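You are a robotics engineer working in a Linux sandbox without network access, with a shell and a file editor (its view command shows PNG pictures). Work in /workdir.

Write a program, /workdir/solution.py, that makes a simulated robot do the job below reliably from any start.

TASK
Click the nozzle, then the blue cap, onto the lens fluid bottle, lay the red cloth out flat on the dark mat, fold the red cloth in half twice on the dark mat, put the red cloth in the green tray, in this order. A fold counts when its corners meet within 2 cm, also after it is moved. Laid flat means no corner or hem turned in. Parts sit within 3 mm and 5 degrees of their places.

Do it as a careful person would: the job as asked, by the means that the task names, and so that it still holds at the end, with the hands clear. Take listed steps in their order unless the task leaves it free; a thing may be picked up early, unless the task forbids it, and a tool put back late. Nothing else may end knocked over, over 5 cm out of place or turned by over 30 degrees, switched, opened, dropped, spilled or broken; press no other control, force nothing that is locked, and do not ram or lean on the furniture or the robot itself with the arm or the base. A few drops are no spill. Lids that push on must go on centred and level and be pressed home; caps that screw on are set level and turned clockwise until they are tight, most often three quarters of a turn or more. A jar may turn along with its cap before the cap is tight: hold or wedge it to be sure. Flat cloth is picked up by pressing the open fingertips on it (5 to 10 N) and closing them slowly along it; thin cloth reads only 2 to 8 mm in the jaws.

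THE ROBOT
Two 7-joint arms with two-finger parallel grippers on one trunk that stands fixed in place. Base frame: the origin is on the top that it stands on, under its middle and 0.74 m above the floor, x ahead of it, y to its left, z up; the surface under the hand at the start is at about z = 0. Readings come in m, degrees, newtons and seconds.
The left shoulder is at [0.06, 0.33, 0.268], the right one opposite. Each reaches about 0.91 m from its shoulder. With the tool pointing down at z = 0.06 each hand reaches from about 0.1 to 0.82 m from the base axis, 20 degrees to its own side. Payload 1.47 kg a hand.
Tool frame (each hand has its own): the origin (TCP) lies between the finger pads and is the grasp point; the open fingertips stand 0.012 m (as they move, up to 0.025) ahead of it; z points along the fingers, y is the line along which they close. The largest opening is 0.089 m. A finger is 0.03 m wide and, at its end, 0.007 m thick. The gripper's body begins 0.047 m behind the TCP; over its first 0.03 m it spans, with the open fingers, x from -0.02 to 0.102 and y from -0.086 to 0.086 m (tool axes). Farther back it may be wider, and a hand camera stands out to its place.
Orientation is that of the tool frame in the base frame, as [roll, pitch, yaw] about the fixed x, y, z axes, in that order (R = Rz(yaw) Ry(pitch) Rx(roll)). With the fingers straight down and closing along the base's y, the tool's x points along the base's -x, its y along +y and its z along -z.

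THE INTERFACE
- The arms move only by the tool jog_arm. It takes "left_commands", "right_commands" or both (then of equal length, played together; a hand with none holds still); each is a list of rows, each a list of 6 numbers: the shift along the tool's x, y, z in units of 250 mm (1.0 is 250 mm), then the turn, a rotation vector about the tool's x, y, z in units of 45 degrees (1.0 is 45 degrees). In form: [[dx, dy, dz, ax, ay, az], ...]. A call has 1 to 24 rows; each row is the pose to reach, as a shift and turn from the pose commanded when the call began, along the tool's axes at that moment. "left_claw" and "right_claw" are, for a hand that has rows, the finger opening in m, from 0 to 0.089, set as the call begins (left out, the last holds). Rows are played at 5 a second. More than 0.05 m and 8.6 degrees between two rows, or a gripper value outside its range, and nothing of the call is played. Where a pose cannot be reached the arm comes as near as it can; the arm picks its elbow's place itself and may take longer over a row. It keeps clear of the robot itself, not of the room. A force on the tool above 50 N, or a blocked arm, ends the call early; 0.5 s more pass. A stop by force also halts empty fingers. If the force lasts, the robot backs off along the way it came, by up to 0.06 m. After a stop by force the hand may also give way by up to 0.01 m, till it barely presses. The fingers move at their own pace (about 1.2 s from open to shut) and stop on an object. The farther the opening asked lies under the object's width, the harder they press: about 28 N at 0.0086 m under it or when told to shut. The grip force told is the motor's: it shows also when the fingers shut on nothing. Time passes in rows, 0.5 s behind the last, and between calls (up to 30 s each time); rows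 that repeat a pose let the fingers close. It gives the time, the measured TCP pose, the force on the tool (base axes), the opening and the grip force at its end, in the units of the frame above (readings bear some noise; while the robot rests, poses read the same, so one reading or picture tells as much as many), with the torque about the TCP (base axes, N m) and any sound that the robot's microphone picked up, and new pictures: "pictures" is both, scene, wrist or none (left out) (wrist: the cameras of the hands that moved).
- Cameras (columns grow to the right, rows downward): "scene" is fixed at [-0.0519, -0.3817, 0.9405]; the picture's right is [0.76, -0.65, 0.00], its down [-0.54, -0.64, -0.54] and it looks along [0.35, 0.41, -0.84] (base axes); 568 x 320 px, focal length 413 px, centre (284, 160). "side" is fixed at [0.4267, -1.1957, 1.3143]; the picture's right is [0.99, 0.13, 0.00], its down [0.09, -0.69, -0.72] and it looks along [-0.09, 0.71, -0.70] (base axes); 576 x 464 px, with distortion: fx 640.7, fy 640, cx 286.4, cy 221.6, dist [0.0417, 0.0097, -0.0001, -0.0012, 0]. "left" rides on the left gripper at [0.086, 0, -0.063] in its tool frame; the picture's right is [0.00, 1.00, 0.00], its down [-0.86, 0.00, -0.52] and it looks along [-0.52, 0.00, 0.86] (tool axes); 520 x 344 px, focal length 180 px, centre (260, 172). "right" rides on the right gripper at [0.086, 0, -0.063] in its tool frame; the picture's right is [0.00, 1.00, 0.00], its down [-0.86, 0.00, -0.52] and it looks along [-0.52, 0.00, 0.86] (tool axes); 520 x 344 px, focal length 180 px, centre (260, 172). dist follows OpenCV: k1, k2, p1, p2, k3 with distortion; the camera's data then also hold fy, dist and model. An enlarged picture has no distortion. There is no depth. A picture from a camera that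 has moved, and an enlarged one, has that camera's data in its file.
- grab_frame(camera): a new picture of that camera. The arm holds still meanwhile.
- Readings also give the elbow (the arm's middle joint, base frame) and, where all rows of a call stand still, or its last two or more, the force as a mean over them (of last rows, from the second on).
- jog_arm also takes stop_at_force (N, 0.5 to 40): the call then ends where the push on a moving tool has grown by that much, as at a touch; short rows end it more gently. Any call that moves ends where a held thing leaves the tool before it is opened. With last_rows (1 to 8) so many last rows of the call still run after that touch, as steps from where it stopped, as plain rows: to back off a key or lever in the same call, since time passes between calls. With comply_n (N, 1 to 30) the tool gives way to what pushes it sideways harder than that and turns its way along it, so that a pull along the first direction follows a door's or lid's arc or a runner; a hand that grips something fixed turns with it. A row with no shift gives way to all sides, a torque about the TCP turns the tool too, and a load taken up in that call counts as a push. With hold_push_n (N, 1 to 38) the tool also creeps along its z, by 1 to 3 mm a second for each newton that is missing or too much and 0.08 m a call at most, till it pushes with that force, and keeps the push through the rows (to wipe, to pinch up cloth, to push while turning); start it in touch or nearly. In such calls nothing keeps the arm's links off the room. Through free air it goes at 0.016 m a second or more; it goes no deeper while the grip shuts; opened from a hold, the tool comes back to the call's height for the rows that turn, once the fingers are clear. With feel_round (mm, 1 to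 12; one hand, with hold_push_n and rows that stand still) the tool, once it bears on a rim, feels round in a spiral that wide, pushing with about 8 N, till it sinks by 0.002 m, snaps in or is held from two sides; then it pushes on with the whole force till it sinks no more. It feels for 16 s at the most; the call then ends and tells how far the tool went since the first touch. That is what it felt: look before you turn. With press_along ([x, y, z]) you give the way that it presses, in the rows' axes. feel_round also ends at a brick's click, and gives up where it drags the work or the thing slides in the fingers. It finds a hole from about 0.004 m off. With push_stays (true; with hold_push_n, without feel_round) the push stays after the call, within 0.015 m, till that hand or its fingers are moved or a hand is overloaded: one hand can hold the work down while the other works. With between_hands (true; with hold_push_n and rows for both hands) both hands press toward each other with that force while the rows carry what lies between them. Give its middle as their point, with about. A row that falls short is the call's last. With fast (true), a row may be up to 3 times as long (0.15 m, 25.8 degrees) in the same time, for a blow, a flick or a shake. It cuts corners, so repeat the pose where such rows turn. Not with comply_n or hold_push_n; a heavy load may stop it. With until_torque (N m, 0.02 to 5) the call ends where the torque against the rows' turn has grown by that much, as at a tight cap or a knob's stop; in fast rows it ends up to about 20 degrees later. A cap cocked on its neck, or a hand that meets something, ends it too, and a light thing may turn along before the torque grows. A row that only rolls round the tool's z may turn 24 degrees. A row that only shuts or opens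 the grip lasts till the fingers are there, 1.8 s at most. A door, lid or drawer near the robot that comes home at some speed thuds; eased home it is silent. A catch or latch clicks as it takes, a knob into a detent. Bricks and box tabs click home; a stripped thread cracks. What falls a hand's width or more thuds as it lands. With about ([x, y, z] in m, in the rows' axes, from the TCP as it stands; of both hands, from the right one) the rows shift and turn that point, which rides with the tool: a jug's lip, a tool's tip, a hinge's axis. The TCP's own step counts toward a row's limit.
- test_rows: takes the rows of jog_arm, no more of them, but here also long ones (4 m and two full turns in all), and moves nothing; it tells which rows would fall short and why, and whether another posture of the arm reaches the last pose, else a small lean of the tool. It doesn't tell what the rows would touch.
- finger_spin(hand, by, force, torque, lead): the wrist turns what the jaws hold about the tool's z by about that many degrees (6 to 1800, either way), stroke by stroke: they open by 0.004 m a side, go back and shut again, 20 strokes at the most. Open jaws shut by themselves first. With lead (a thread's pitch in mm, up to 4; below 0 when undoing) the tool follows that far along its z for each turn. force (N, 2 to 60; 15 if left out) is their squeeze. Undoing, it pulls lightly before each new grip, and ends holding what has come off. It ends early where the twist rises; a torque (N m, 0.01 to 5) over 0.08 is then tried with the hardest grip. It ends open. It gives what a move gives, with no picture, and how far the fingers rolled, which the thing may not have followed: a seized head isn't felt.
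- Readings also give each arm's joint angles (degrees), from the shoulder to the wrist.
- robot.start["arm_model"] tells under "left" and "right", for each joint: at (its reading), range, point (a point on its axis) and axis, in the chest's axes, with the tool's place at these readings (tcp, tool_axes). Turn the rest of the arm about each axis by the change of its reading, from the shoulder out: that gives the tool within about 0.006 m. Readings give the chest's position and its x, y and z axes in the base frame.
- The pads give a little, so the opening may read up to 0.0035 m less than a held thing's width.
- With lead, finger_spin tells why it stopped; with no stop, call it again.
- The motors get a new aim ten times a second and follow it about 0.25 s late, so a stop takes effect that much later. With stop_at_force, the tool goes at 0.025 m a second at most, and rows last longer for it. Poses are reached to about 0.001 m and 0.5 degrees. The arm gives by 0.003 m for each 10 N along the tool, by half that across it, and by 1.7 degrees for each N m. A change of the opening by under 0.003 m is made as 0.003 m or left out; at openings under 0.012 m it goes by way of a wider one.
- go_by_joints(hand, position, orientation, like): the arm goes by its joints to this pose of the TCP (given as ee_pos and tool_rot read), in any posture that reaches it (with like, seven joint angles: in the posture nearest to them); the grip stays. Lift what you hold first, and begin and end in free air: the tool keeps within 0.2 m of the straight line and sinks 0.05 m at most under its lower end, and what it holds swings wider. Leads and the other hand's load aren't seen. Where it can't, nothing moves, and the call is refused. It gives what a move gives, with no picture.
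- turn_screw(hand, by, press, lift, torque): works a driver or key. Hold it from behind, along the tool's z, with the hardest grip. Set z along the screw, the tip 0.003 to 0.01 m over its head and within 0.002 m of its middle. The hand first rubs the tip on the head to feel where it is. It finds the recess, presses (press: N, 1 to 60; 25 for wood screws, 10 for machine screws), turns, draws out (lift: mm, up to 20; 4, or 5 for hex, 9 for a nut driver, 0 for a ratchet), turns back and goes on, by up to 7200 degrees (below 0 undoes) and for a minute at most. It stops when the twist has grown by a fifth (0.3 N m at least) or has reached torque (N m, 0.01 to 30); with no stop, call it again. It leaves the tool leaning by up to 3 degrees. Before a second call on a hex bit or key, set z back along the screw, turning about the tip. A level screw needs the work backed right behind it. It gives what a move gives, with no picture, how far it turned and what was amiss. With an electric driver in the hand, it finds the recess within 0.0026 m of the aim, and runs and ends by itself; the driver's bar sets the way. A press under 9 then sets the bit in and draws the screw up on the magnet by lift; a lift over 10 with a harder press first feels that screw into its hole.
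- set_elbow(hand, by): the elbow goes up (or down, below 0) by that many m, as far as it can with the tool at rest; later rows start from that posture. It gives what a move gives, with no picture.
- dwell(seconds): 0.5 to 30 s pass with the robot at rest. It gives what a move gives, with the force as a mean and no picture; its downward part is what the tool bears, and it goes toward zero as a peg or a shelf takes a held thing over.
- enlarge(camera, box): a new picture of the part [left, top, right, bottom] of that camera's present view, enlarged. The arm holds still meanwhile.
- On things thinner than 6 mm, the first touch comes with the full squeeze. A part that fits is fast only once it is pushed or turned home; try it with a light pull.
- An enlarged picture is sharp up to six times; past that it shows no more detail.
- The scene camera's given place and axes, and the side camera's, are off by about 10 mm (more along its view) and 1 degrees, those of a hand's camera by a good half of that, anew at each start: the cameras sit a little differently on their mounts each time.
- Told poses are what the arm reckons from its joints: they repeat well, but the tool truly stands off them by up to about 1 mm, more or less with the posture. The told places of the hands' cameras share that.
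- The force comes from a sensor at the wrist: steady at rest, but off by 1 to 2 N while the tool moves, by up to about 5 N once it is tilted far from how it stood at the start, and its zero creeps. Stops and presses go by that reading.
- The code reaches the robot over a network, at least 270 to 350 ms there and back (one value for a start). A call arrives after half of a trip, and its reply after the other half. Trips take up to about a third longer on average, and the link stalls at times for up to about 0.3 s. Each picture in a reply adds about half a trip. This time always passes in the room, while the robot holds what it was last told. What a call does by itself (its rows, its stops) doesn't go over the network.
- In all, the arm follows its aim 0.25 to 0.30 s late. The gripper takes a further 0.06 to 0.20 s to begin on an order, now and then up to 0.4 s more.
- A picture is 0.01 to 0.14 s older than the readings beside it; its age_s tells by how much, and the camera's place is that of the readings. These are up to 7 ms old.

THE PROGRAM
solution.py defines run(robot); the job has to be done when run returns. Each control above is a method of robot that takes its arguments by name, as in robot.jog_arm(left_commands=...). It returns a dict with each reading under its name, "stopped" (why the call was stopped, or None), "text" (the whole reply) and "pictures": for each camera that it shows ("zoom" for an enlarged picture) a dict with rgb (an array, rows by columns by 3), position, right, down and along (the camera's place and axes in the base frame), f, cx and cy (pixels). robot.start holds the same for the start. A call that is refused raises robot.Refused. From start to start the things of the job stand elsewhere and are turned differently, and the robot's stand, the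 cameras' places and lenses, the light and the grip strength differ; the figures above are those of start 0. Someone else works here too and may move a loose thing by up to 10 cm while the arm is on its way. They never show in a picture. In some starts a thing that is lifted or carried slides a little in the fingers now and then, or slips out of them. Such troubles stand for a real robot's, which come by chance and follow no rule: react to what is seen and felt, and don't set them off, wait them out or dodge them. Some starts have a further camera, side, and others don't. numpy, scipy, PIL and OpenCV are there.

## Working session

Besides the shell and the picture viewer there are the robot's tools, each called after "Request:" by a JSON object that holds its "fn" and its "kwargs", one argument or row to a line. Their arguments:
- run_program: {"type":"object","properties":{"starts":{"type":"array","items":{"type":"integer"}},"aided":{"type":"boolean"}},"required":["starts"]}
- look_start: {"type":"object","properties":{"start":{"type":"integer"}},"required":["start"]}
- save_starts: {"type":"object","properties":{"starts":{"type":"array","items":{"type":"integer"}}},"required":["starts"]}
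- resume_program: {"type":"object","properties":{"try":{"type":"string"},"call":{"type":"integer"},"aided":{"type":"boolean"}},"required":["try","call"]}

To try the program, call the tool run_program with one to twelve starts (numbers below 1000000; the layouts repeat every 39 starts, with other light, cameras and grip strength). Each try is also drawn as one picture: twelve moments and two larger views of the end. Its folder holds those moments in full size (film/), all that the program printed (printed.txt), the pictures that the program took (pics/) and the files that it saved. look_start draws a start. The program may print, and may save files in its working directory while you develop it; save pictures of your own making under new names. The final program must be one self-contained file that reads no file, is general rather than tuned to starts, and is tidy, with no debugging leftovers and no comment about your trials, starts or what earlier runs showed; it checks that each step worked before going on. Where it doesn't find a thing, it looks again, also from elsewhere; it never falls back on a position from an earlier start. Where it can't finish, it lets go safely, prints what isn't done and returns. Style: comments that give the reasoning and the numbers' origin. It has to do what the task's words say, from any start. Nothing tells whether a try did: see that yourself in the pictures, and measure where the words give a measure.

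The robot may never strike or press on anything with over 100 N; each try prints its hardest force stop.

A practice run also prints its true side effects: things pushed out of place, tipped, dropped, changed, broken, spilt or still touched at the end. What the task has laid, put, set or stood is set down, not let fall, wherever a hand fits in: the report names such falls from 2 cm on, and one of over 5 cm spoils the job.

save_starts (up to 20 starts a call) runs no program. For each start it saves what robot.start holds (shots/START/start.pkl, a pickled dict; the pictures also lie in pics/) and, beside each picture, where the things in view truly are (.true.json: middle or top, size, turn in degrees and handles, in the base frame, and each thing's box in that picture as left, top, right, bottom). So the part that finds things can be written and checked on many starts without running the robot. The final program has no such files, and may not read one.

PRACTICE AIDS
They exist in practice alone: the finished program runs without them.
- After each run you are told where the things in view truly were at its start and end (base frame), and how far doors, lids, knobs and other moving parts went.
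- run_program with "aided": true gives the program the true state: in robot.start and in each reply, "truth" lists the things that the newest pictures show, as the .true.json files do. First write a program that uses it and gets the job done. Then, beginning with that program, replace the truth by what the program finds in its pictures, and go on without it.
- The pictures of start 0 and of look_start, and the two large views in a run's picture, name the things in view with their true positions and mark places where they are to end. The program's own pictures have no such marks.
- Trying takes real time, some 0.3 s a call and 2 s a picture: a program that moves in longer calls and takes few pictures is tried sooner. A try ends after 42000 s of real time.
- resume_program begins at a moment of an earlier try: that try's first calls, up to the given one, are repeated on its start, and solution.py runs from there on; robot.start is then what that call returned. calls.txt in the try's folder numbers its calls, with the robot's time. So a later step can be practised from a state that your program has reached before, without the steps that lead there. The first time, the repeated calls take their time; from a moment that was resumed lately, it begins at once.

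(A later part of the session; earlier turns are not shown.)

View /workdir/views/s.png

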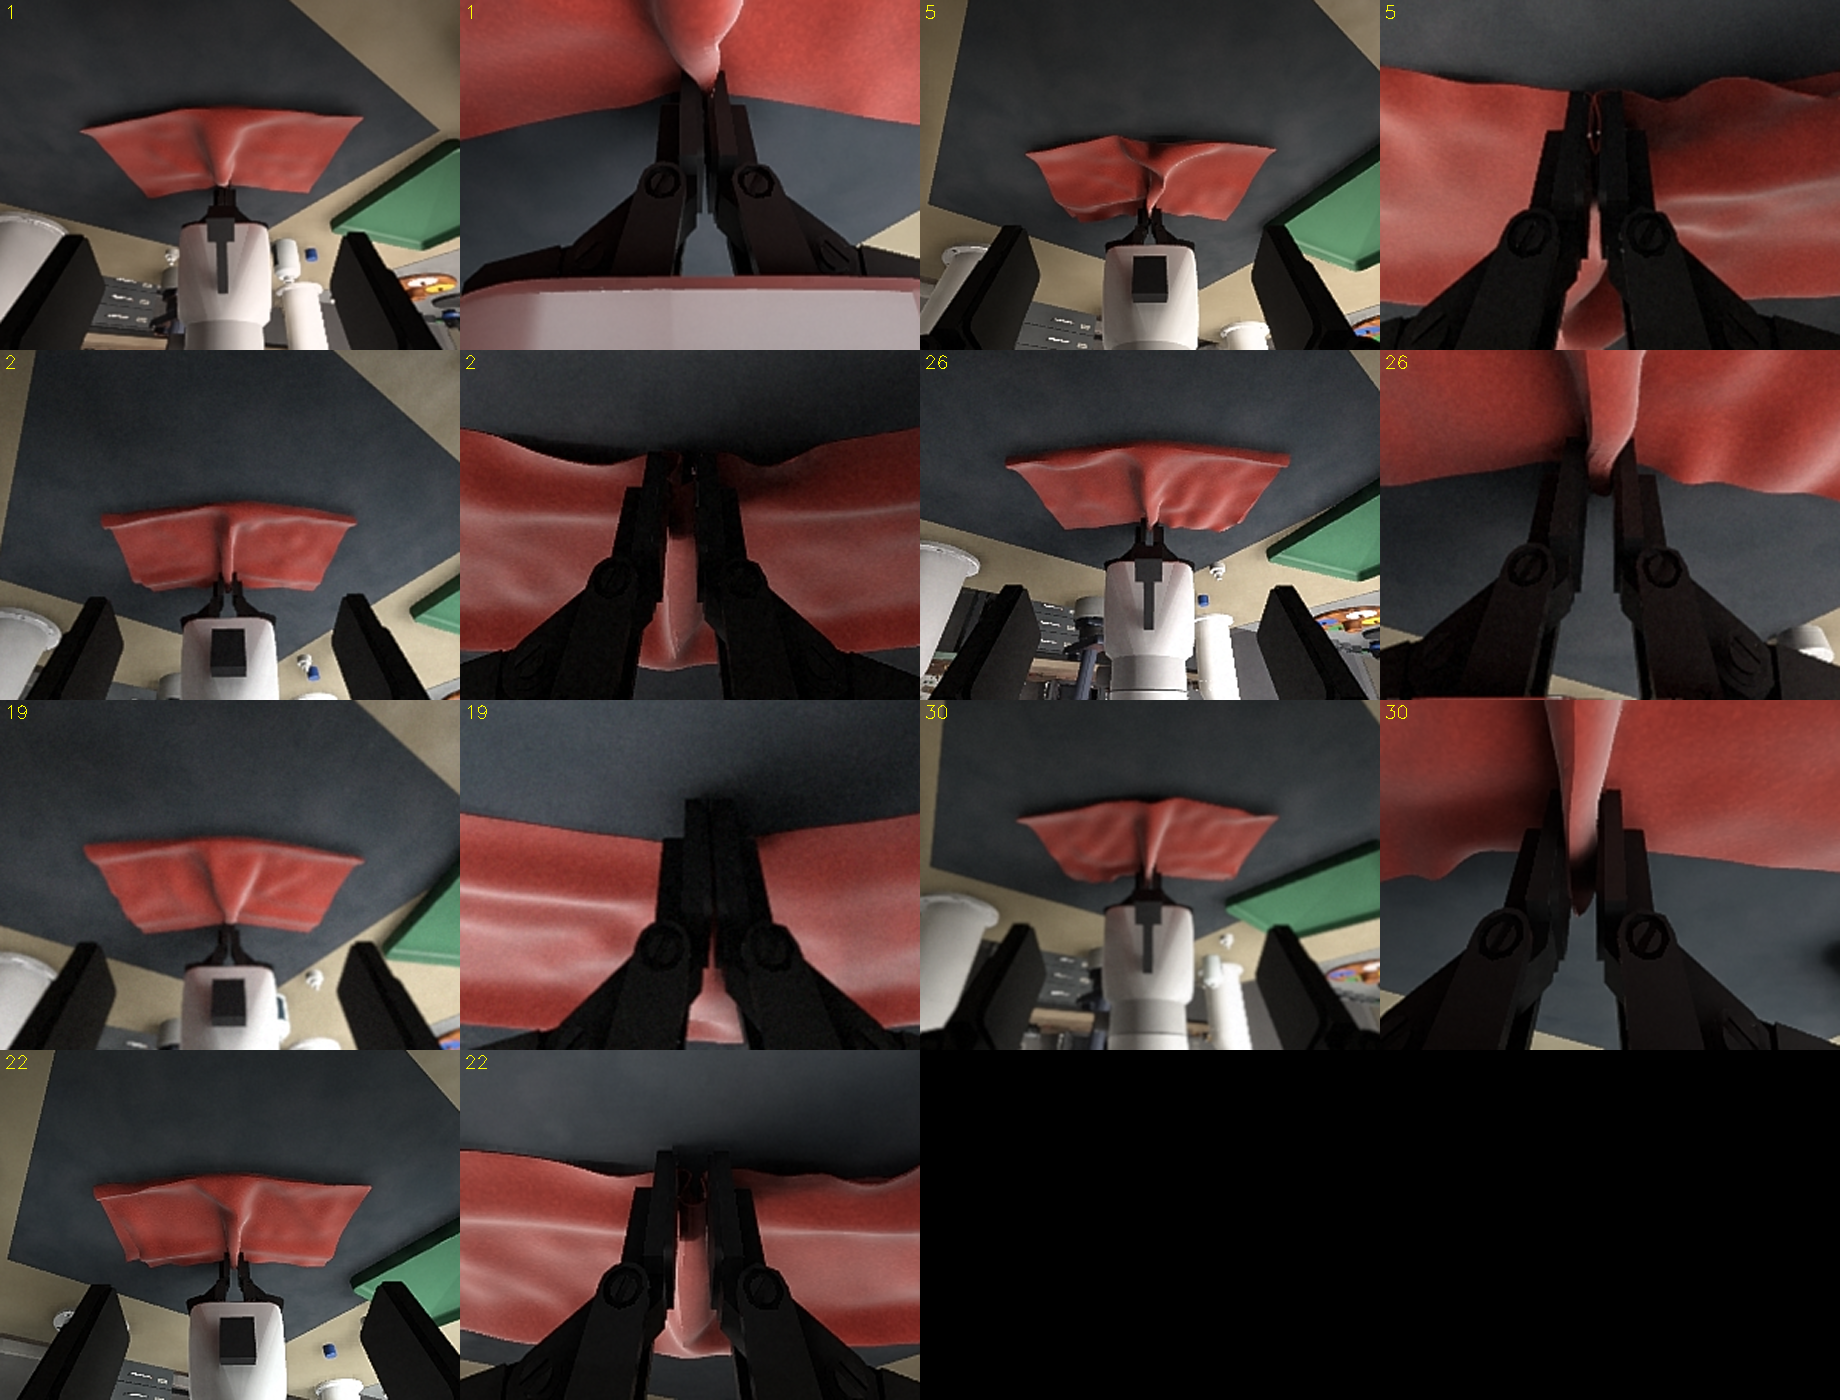

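```bash
cd /workdir && for s in 1 2 5 19 22 26 30; do echo "== $s"; grep -v "^  #" runs/022_start$s/log.txt | awk '/^LOOK/{l=$0} /FOLD1 room 0/{print l; f=1} f&&/TRUTH (hung|strip)|PINCH|taut1/{print} /TRUTH strip/{exit}' | cut -c1-165; done; python3 - <<'E'
import glob,cv2,numpy as np
rows=[]
for s in (1,2,5,19,22,26,30):
    d=f'/workdir/runs/022_start{s}'; st=sorted(glob.glob(d+'/v_*strip.jpg'))[0]; n=int(st.split('v_')[-1][:2])
    fs=[d+f'/v_{n-1:02d}flat.jpg',d+f'/s_{n-1:02d}_hung.jpg',st]
    r=[]
    for f in fs:
        im=cv2.imread(f)
        if 'v_' in f.split('/')[-1]: im=im[80:440,80:440]
        im=cv2.resize(im,(im.shape[1]*250//im.shape[0],250),interpolation=cv2.INTER_AREA); cv2.putText(im,f'{s}',(4,14),0,0.5,(0,255,255),1); r.append(im)
    rows.append(np.hstack(r))
W=max(r.shape[1] for r in rows); rows=[np.pad(r,((0,0),(0,W-r.shape[1]),(0,0))) for r in rows]; rows.append(rows[0]*0)
cv2.imwrite('/workdir/views/s.png',np.hstack([np.vstack(rows[:4]),np.vstack(rows[4:])]))
E
```

```text
== 1
LOOK 3 flat call 57 t 122.9 area 1.023 open 1.0 top 0.009 sides [291. 293. 290. 296.] miss [5. 4. 0. 4.] d [287, 292, 291, 289, 412, 408] [(3, 103), (0, 105), (1, 97
PINCH [('left', 0.0019, 28.0), ('right', 0.0019, 27.4)]
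PICK taut1 0
TRUTH hung [[0.233, 0.213, 0.032], [0.225, 0.204, 0.035], [0.392, -0.037, 0.033], [0.403, -0.025, 0.034]] open 0.11 top 0.18 d [12, 293, 16, 292, 296, 290]
TRUTH strip [[0.274, 0.238, 0.001], [0.273, 0.235, 0.007], [0.441, -0.006, 0.003], [0.447, 0.001, 0.001]] open 0.51 top 0.014 d [7, 294, 9, 293, 296, 292]
== 2
LOOK 7 flat call 141 t 305.7 area 1.009 open 0.96 top 0.009 sides [293. 291. 283. 292.] miss [ 1.  1. -3.  4.] d [295, 291, 290, 289, 422, 402] [(3, 94), (0, 94), (1
PINCH [('left', 0.0021, 28.0), ('right', 0.0021, 28.2)]
PICK taut1 0
TRUTH hung [[0.233, 0.201, 0.034], [0.227, 0.185, 0.032], [0.386, -0.064, 0.032], [0.392, -0.041, 0.033]] open 0.13 top 0.179 d [17, 295, 24, 290, 306, 280]
TRUTH strip [[0.275, 0.236, 0.001], [0.266, 0.213, 0.001], [0.427, -0.031, 0.001], [0.433, -0.012, 0.001]] open 0.51 top 0.016 d [25, 292, 20, 294, 307, 280]
== 5
LOOK 3 flat call 57 t 120.1 area 1.020 open 0.98 top 0.013 sides [291. 293. 290. 295.] miss [4. 4. 1. 3.] d [287, 290, 291, 290, 414, 405] [(3, 105), (0, 101), (1, 8
PINCH [('left', 0.0021, 28.5), ('right', 0.0021, 27.4)]
PICK taut1 0
TRUTH hung [[0.227, 0.266, 0.032], [0.219, 0.253, 0.035], [0.388, 0.015, 0.031], [0.393, 0.025, 0.034]] open 0.12 top 0.18 d [16, 292, 12, 293, 298, 287]
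TRUTH strip [[0.265, 0.293, 0.001], [0.264, 0.285, 0.01], [0.429, 0.043, 0.001], [0.433, 0.052, 0.001]] open 0.5 top 0.019 d [12, 293, 10, 294, 299, 288]
== 19
LOOK 5 flat call 98 t 212.9 area 1.005 open 0.97 top 0.014 sides [290. 298. 286. 288.] miss [5. 3. 3. 9.] d [284, 282, 296, 285, 403, 408] [(0, 101), (1, 77), (2, 99
PINCH [('left', 0.0019, 27.9), ('right', 0.0019, 28.0)]
PICK taut1 1
TRUTH hung [[0.389, -0.044, 0.038], [0.241, 0.194, 0.041], [0.218, 0.188, 0.033], [0.393, -0.053, 0.031]] open 0.08 top 0.18 d [280, 25, 298, 12, 288, 290]
TRUTH strip [[0.429, -0.01, 0.001], [0.283, 0.239, 0.001], [0.263, 0.223, 0.001], [0.424, -0.028, 0.001]] open 0.5 top 0.027 d [289, 26, 298, 19, 286, 302]
== 22
LOOK 6 flat call 113 t 251.9 area 1.009 open 0.96 top 0.014 sides [288. 298. 293. 290.] miss [4. 9. 5. 9.] d [284, 288, 287, 279, 407, 398] [(3, 75), (None, 149), (0
PINCH [('left', 0.002, 28.4), ('right', 0.0, 22.8)]
PINCH [('left', 0.002, 28.0)]
PINCH [('left', 0.002, 28.7), ('right', 0.0088, 16.1)]
PINCH [('left', 0.0024, 28.1), ('right', 0.002, 27.4)]
PINCH [('left', 0.002, 28.5), ('right', 0.002, 27.8)]
PINCH [('left', 0.0103, 17.6), ('right', 0.002, 28.0)]
LOOK 18 flat call 336 t 707.2 area 0.998 open 0.96 top 0.008 sides [288. 286. 287. 290.] miss [-2. -2. -3.  4.] d [292, 289, 293, 290, 424, 399] [(1, 106), (2, 80), 
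PINCH [('left', 0.002, 28.2), ('right', 0.002, 28.2)]
PICK taut1 0
TRUTH hung [[0.397, 0.071, 0.03], [0.387, 0.086, 0.033], [0.237, 0.33, 0.035], [0.225, 0.308, 0.032]] open 0.12 top 0.178 d [18, 286, 25, 293, 304, 275]
TRUTH strip [[0.431, 0.095, 0.002], [0.424, 0.109, 0.001], [0.265, 0.356, 0.006], [0.262, 0.336, 0.004]] open 0.51 top 0.017 d [16, 294, 20, 294, 309, 279]
== 26
LOOK 6 flat call 123 t 272.1 area 1.001 open 0.98 top 0.009 sides [284. 288. 291. 295.] miss [5. 0. 8. 6.] d [285, 285, 294, 290, 412, 404] [(2, 103), (3, 104), (0, 
PINCH [('left', 0.0019, 28.0), ('right', 0.0019, 27.7)]
PICK taut1 0
TRUTH hung [[0.233, 0.188, 0.029], [0.391, -0.045, 0.036], [0.399, -0.058, 0.036], [0.234, 0.187, 0.033]] open 0.1 top 0.178 d [282, 15, 295, 4, 297, 280]
TRUTH strip [[0.268, 0.217, 0.001], [0.437, -0.018, 0.001], [0.457, -0.018, 0.001], [0.282, 0.223, 0.001]] open 0.5 top 0.026 d [289, 20, 298, 15, 302, 287]
== 30
LOOK 6 flat call 123 t 252.8 area 0.999 open 0.97 top 0.009 sides [290. 292. 286. 288.] miss [3. 9. 4. 1.] d [286, 281, 286, 290, 410, 398] [(0, 87), (3, 101), (2, 1
PINCH [('left', 0.002, 27.9), ('right', 0.002, 28.0)]
PICK taut1 1
TRUTH hung [[0.402, -0.023, 0.033], [0.391, -0.019, 0.033], [0.212, 0.202, 0.036], [0.225, 0.212, 0.033]] open 0.11 top 0.179 d [12, 284, 17, 294, 295, 284]
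TRUTH strip [[0.439, -0.001, 0.002], [0.427, 0.004, 0.001], [0.264, 0.236, 0.001], [0.268, 0.24, 0.001]] open 0.5 top 0.015 d [13, 284, 6, 296, 295, 285]
```

View /workdir/views/s.png

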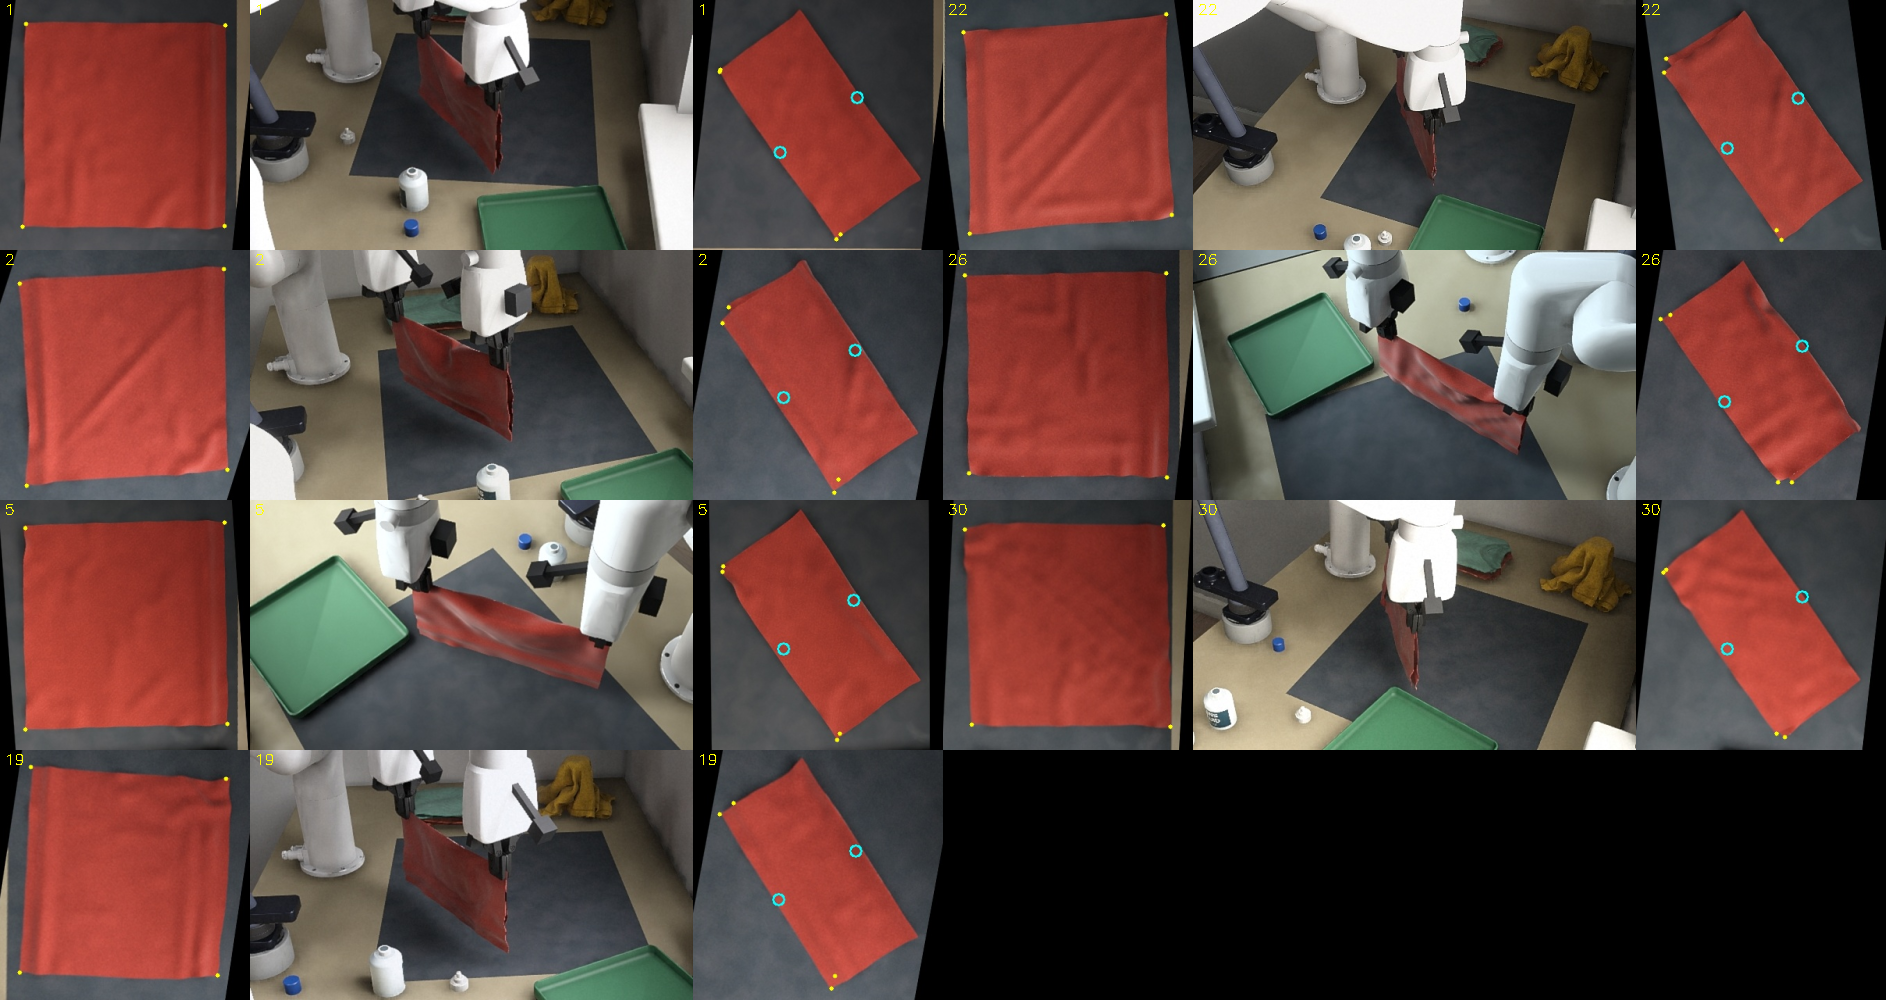

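```bash
cd /workdir
cat > tools/steps.py <<'E'
import sys,re,glob
for d in sorted(glob.glob(f'/workdir/runs/{sys.argv[1]}*'),key=lambda d:(len(d),d)):
    cur=None
    for l in open(d+'/log.txt'):
        if l.startswith('LOOK'):
            m=re.search(r'LOOK (\d+) (\w+).*area (\S+) open (\S+) top (\S+) sides (\[.*?\]) miss (\[.*?\]) d (\[.*?\])',l)
            if cur and cur.get('adj') and 0.24<cur.get('span',0)<0.30:
                dd=eval(m[8]); print(d.split('start')[-1],cur['n'],cur['open'],'->',m[4],'area',m[3],'top',m[5],'span',cur['span'],'way',cur.get('way'),'rel',cur.get('rel'),'w',cur.get('w'),'D',dd[4]-dd[5],m[6],m[7],cur.get('bad',''))
            cur=dict(n=m[1],open=m[4])
        elif cur is None: continue
        elif l.startswith('PAIR'):
            a,b=l.split()[1:3]; cur['adj']=a!='None' and b!='None' and (int(a)-int(b))%2==1
        elif l.startswith('TAUT'): cur['span']=float(l.split()[1])
        elif l.startswith('PICK release'): cur['rel']=l.split()[2]
        elif l.startswith('PINCH'): cur['w']=[round(x[1]*1000) for x in eval(l[6:])]
        elif "'left_claw': 0.05," in l:
            x=float(re.search(r'l n\d+ \[([-\d.]+)',l)[1]); cur['way']=1 if x>0.4 else -1
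        if cur and ('blocked' in l or 'out of reach' in l): cur['bad']='BLOCK'
E
python3 tools/steps.py 022
```

```text
0 6 0.23 -> 0.33 area 0.339 top 0.041 span 0.258 way 1 rel 1 w [2, 12] D 88 [181. 283. 181. 283.] [ 6. 74. 88. 20.] 
1 2 0.56 -> 1.0 area 1.023 top 0.009 span 0.263 way 1 rel 1 w [2, 2] D 4 [291. 293. 290. 296.] [5. 4. 0. 4.] 
2 4 0.48 -> 0.93 area 0.980 top 0.015 span 0.257 way 1 rel 1 w [2, 2] D 8 [294. 294. 285. 275.] [4. 5. 5. 6.] 
2 5 0.93 -> 0.93 area 0.977 top 0.014 span 0.278 way -1 rel 0 w [2, 2] D 6 [286. 297. 273. 289.] [5. 5. 3. 8.] 
5 2 0.54 -> 0.98 area 1.020 top 0.013 span 0.258 way 1 rel 1 w [2, 2] D 9 [291. 293. 290. 295.] [4. 4. 1. 3.] 
5 19 0.79 -> 0.89 area 0.929 top 0.013 span 0.252 way 1 rel 0 w [2, 2] D 20 [280. 280. 273. 291.] [11. 10.  6. -2.] 
8 5 0.79 -> 0.71 area 0.740 top 0.028 span 0.256 way -1 rel 1 w [2, 2] D 74 [266. 293. 266. 293.] [13. 56.  4. 20.] 
8 10 0.78 -> 0.8 area 0.828 top 0.021 span 0.247 way -1 rel 1 w [2, 2] D 43 [284. 294. 284. 294.] [66.  0. 11. 24.] BLOCK
8 11 0.8 -> 0.85 area 0.893 top 0.02 span 0.251 way -1 rel 1 w [2, 2] D 29 [279. 298. 283. 245.] [16.  1.  7. 21.] BLOCK
8 12 0.85 -> 0.91 area 0.952 top 0.019 span 0.274 way -1 rel 0 w [2, 2] D -9 [285. 298. 281. 275.] [20.  4.  6. 21.] 
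8 13 0.91 -> 0.88 area 0.914 top 0.019 span 0.284 way -1 rel 0 w [2, 2] D -15 [266. 295. 276. 278.] [21.  0.  7. 22.] 
13 4 0.68 -> 0.92 area 0.945 top 0.01 span 0.27 way -1 rel 1 w [2, 2] D -11 [285. 290. 268. 282.] [ 4.  4. -0.  1.] BLOCK
13 7 0.89 -> 0.92 area 0.945 top 0.012 span 0.27 way -1 rel 1 w [2, 2] D -22 [274. 289. 277. 283.] [-3.  3.  3.  2.] BLOCK
13 10 0.9 -> 0.88 area 0.889 top 0.025 span 0.266 way 1 rel 0 w [2, 2] D -7 [250. 281. 252. 291.] [ 1.  3. -3. -2.] 
13 11 0.88 -> 0.94 area 0.952 top 0.013 span 0.274 way -1 rel 1 w [2, 2] D -2 [277. 289. 270. 292.] [5. 3. 3. 3.] BLOCK
13 14 0.89 -> 0.93 area 0.941 top 0.014 span 0.281 way -1 rel 0 w [2, 10] D -15 [273. 293. 271. 282.] [-3.  3.  5.  2.] BLOCK
13 17 0.9 -> 0.91 area 0.935 top 0.012 span 0.274 way 1 rel 0 w [2, 2] D -17 [273. 283. 268. 292.] [ 3.  1. -1.  3.] 
13 19 0.94 -> 0.94 area 0.957 top 0.012 span 0.27 way -1 rel 0 w [2, 2] D 16 [280. 292. 271. 289.] [-0.  4.  5.  3.] 
13 25 0.88 -> 0.68 area 0.695 top 0.032 span 0.246 way -1 rel 0 w [2, 2] D 3 [198. 241. 273. 259.] [14. -6. 10.  3.] 
13 27 0.78 -> 0.66 area 0.678 top 0.029 span 0.248 way -1 rel 0 w [2, 2] D 59 [202. 256. 237. 261.] [ 2. -1. 16.  3.] 
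19 4 0.83 -> 0.97 area 1.005 top 0.014 span 0.275 way -1 rel 1 w [2, 2] D -5 [290. 298. 286. 288.] [5. 3. 3. 9.] 
19 17 0.45 -> 0.85 area 0.883 top 0.029 span 0.273 way -1 rel 1 w [2, 2] D -47 [247. 263. 296. 289.] [12. -6.  8.  7.] 
19 18 0.85 -> 0.89 area 0.931 top 0.029 span 0.27 way 1 rel 1 w [2, 2] D 35 [290. 283. 268. 278.] [ 7. -2.  7.  9.] 
19 20 0.91 -> 0.89 area 0.918 top 0.029 span 0.269 way 1 rel 0 w [2, 2] D 10 [272. 268. 287. 283.] [ 0. 12.  8.  8.] 
22 9 0.49 -> 0.9 area 0.946 top 0.015 span 0.249 way 1 rel 1 w [2, 2] D 16 [270. 290. 282. 286.] [2. 3. 4. 1.] 
22 12 0.92 -> 0.9 area 0.944 top 0.015 span 0.244 way -1 rel 1 w [2, 2] D 6 [271. 264. 289. 302.] [11. -6.  3. 13.] 
22 15 0.91 -> 0.93 area 0.974 top 0.014 span 0.269 way -1 rel 0 w [10, 2] D 22 [280. 294. 278. 289.] [1. 2. 5. 6.] 
23 3 0.66 -> 0.88 area 0.908 top 0.024 span 0.246 way -1 rel 1 w [2, 2] D 39 [260. 291. 308. 263.] [27.  5.  4. 15.] BLOCK
23 4 0.88 -> 0.89 area 0.926 top 0.019 span 0.257 way 1 rel 1 w [2, 2] D 57 [292. 284. 264. 283.] [ 7.  2.  5. 16.] 
23 5 0.89 -> 0.93 area 0.959 top 0.015 span 0.268 way -1 rel 1 w [2, 2] D 19 [289. 275. 272. 298.] [ 6.  2.  0. 11.] BLOCK
23 8 0.98 -> 0.95 area 0.973 top 0.013 span 0.273 way -1 rel 0 w [2, 2] D 16 [275. 286. 281. 298.] [ 2.  1.  2. 12.] 
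23 11 0.98 -> 0.94 area 0.961 top 0.017 span 0.272 way -1 rel 0 w [2, 2] D 16 [281. 286. 268. 296.] [ 1.  4.  2. 11.] 
23 14 0.98 -> 0.93 area 0.968 top 0.012 span 0.27 way -1 rel 1 w [2, 2] D 11 [279. 284. 276. 299.] [ 4.  3.  4. 11.] BLOCK
23 17 0.96 -> 0.91 area 0.943 top 0.016 span 0.266 way -1 rel 1 w [2, 2] D 31 [272. 280. 273. 294.] [ 0.  1.  0. 10.] BLOCK
23 20 0.93 -> 0.9 area 0.918 top 0.023 span 0.266 way -1 rel 0 w [2, 2] D 36 [257. 286. 270. 291.] [-2. -4. -0.  9.] 
23 23 0.94 -> 0.94 area 0.972 top 0.011 span 0.272 way -1 rel 1 w [2, 2] D 34 [270. 291. 288. 290.] [-1.  0.  6.  7.] BLOCK
23 26 0.95 -> 0.93 area 0.973 top 0.011 span 0.271 way -1 rel 1 w [2, 2] D 30 [277. 290. 282. 290.] [-0.  1.  1.  7.] BLOCK
26 4 0.78 -> 0.96 area 0.987 top 0.01 span 0.269 way 1 rel 1 w [2, 2] D 9 [285. 291. 285. 287.] [ 4.  1. 10.  1.] 
26 5 0.96 -> 0.98 area 1.001 top 0.009 span 0.278 way 1 rel 1 w [2, 2] D 8 [284. 288. 291. 295.] [5. 0. 8. 6.] 
26 18 0.44 -> 0.8 area 0.824 top 0.019 span 0.246 way -1 rel 1 w [2, 2] D 69 [240. 248. 281. 294.] [22.  1. 16. 27.] BLOCK
26 19 0.8 -> 0.81 area 0.826 top 0.027 span 0.261 way -1 rel 1 w [2, 2] D 56 [253. 262. 248. 290.] [24.  0.  1. 23.] 
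26 20 0.81 -> 0.8 area 0.828 top 0.028 span 0.267 way -1 rel 1 w [2, 2] D 55 [251. 265. 251. 289.] [24. -0.  1. 23.] 
26 21 0.8 -> 0.81 area 0.840 top 0.028 span 0.261 way -1 rel 1 w [2, 2] D 53 [258. 262. 255. 290.] [24. -3. -2. 23.] 
26 22 0.81 -> 0.79 area 0.817 top 0.026 span 0.262 way -1 rel 1 w [3, 2] D 48 [239. 253. 265. 291.] [ 25. -10.  -4.  23.] 
30 5 0.8 -> 0.97 area 0.999 top 0.009 span 0.271 way 1 rel 1 w [2, 2] D 12 [290. 292. 286. 288.] [3. 9. 4. 1.] 
30 18 0.69 -> 0.89 area 0.923 top 0.016 span 0.25 way -1 rel 0 w [2, 2] D 53 [282. 275. 287. 278.] [ 1. 13. 10.  9.] 
```

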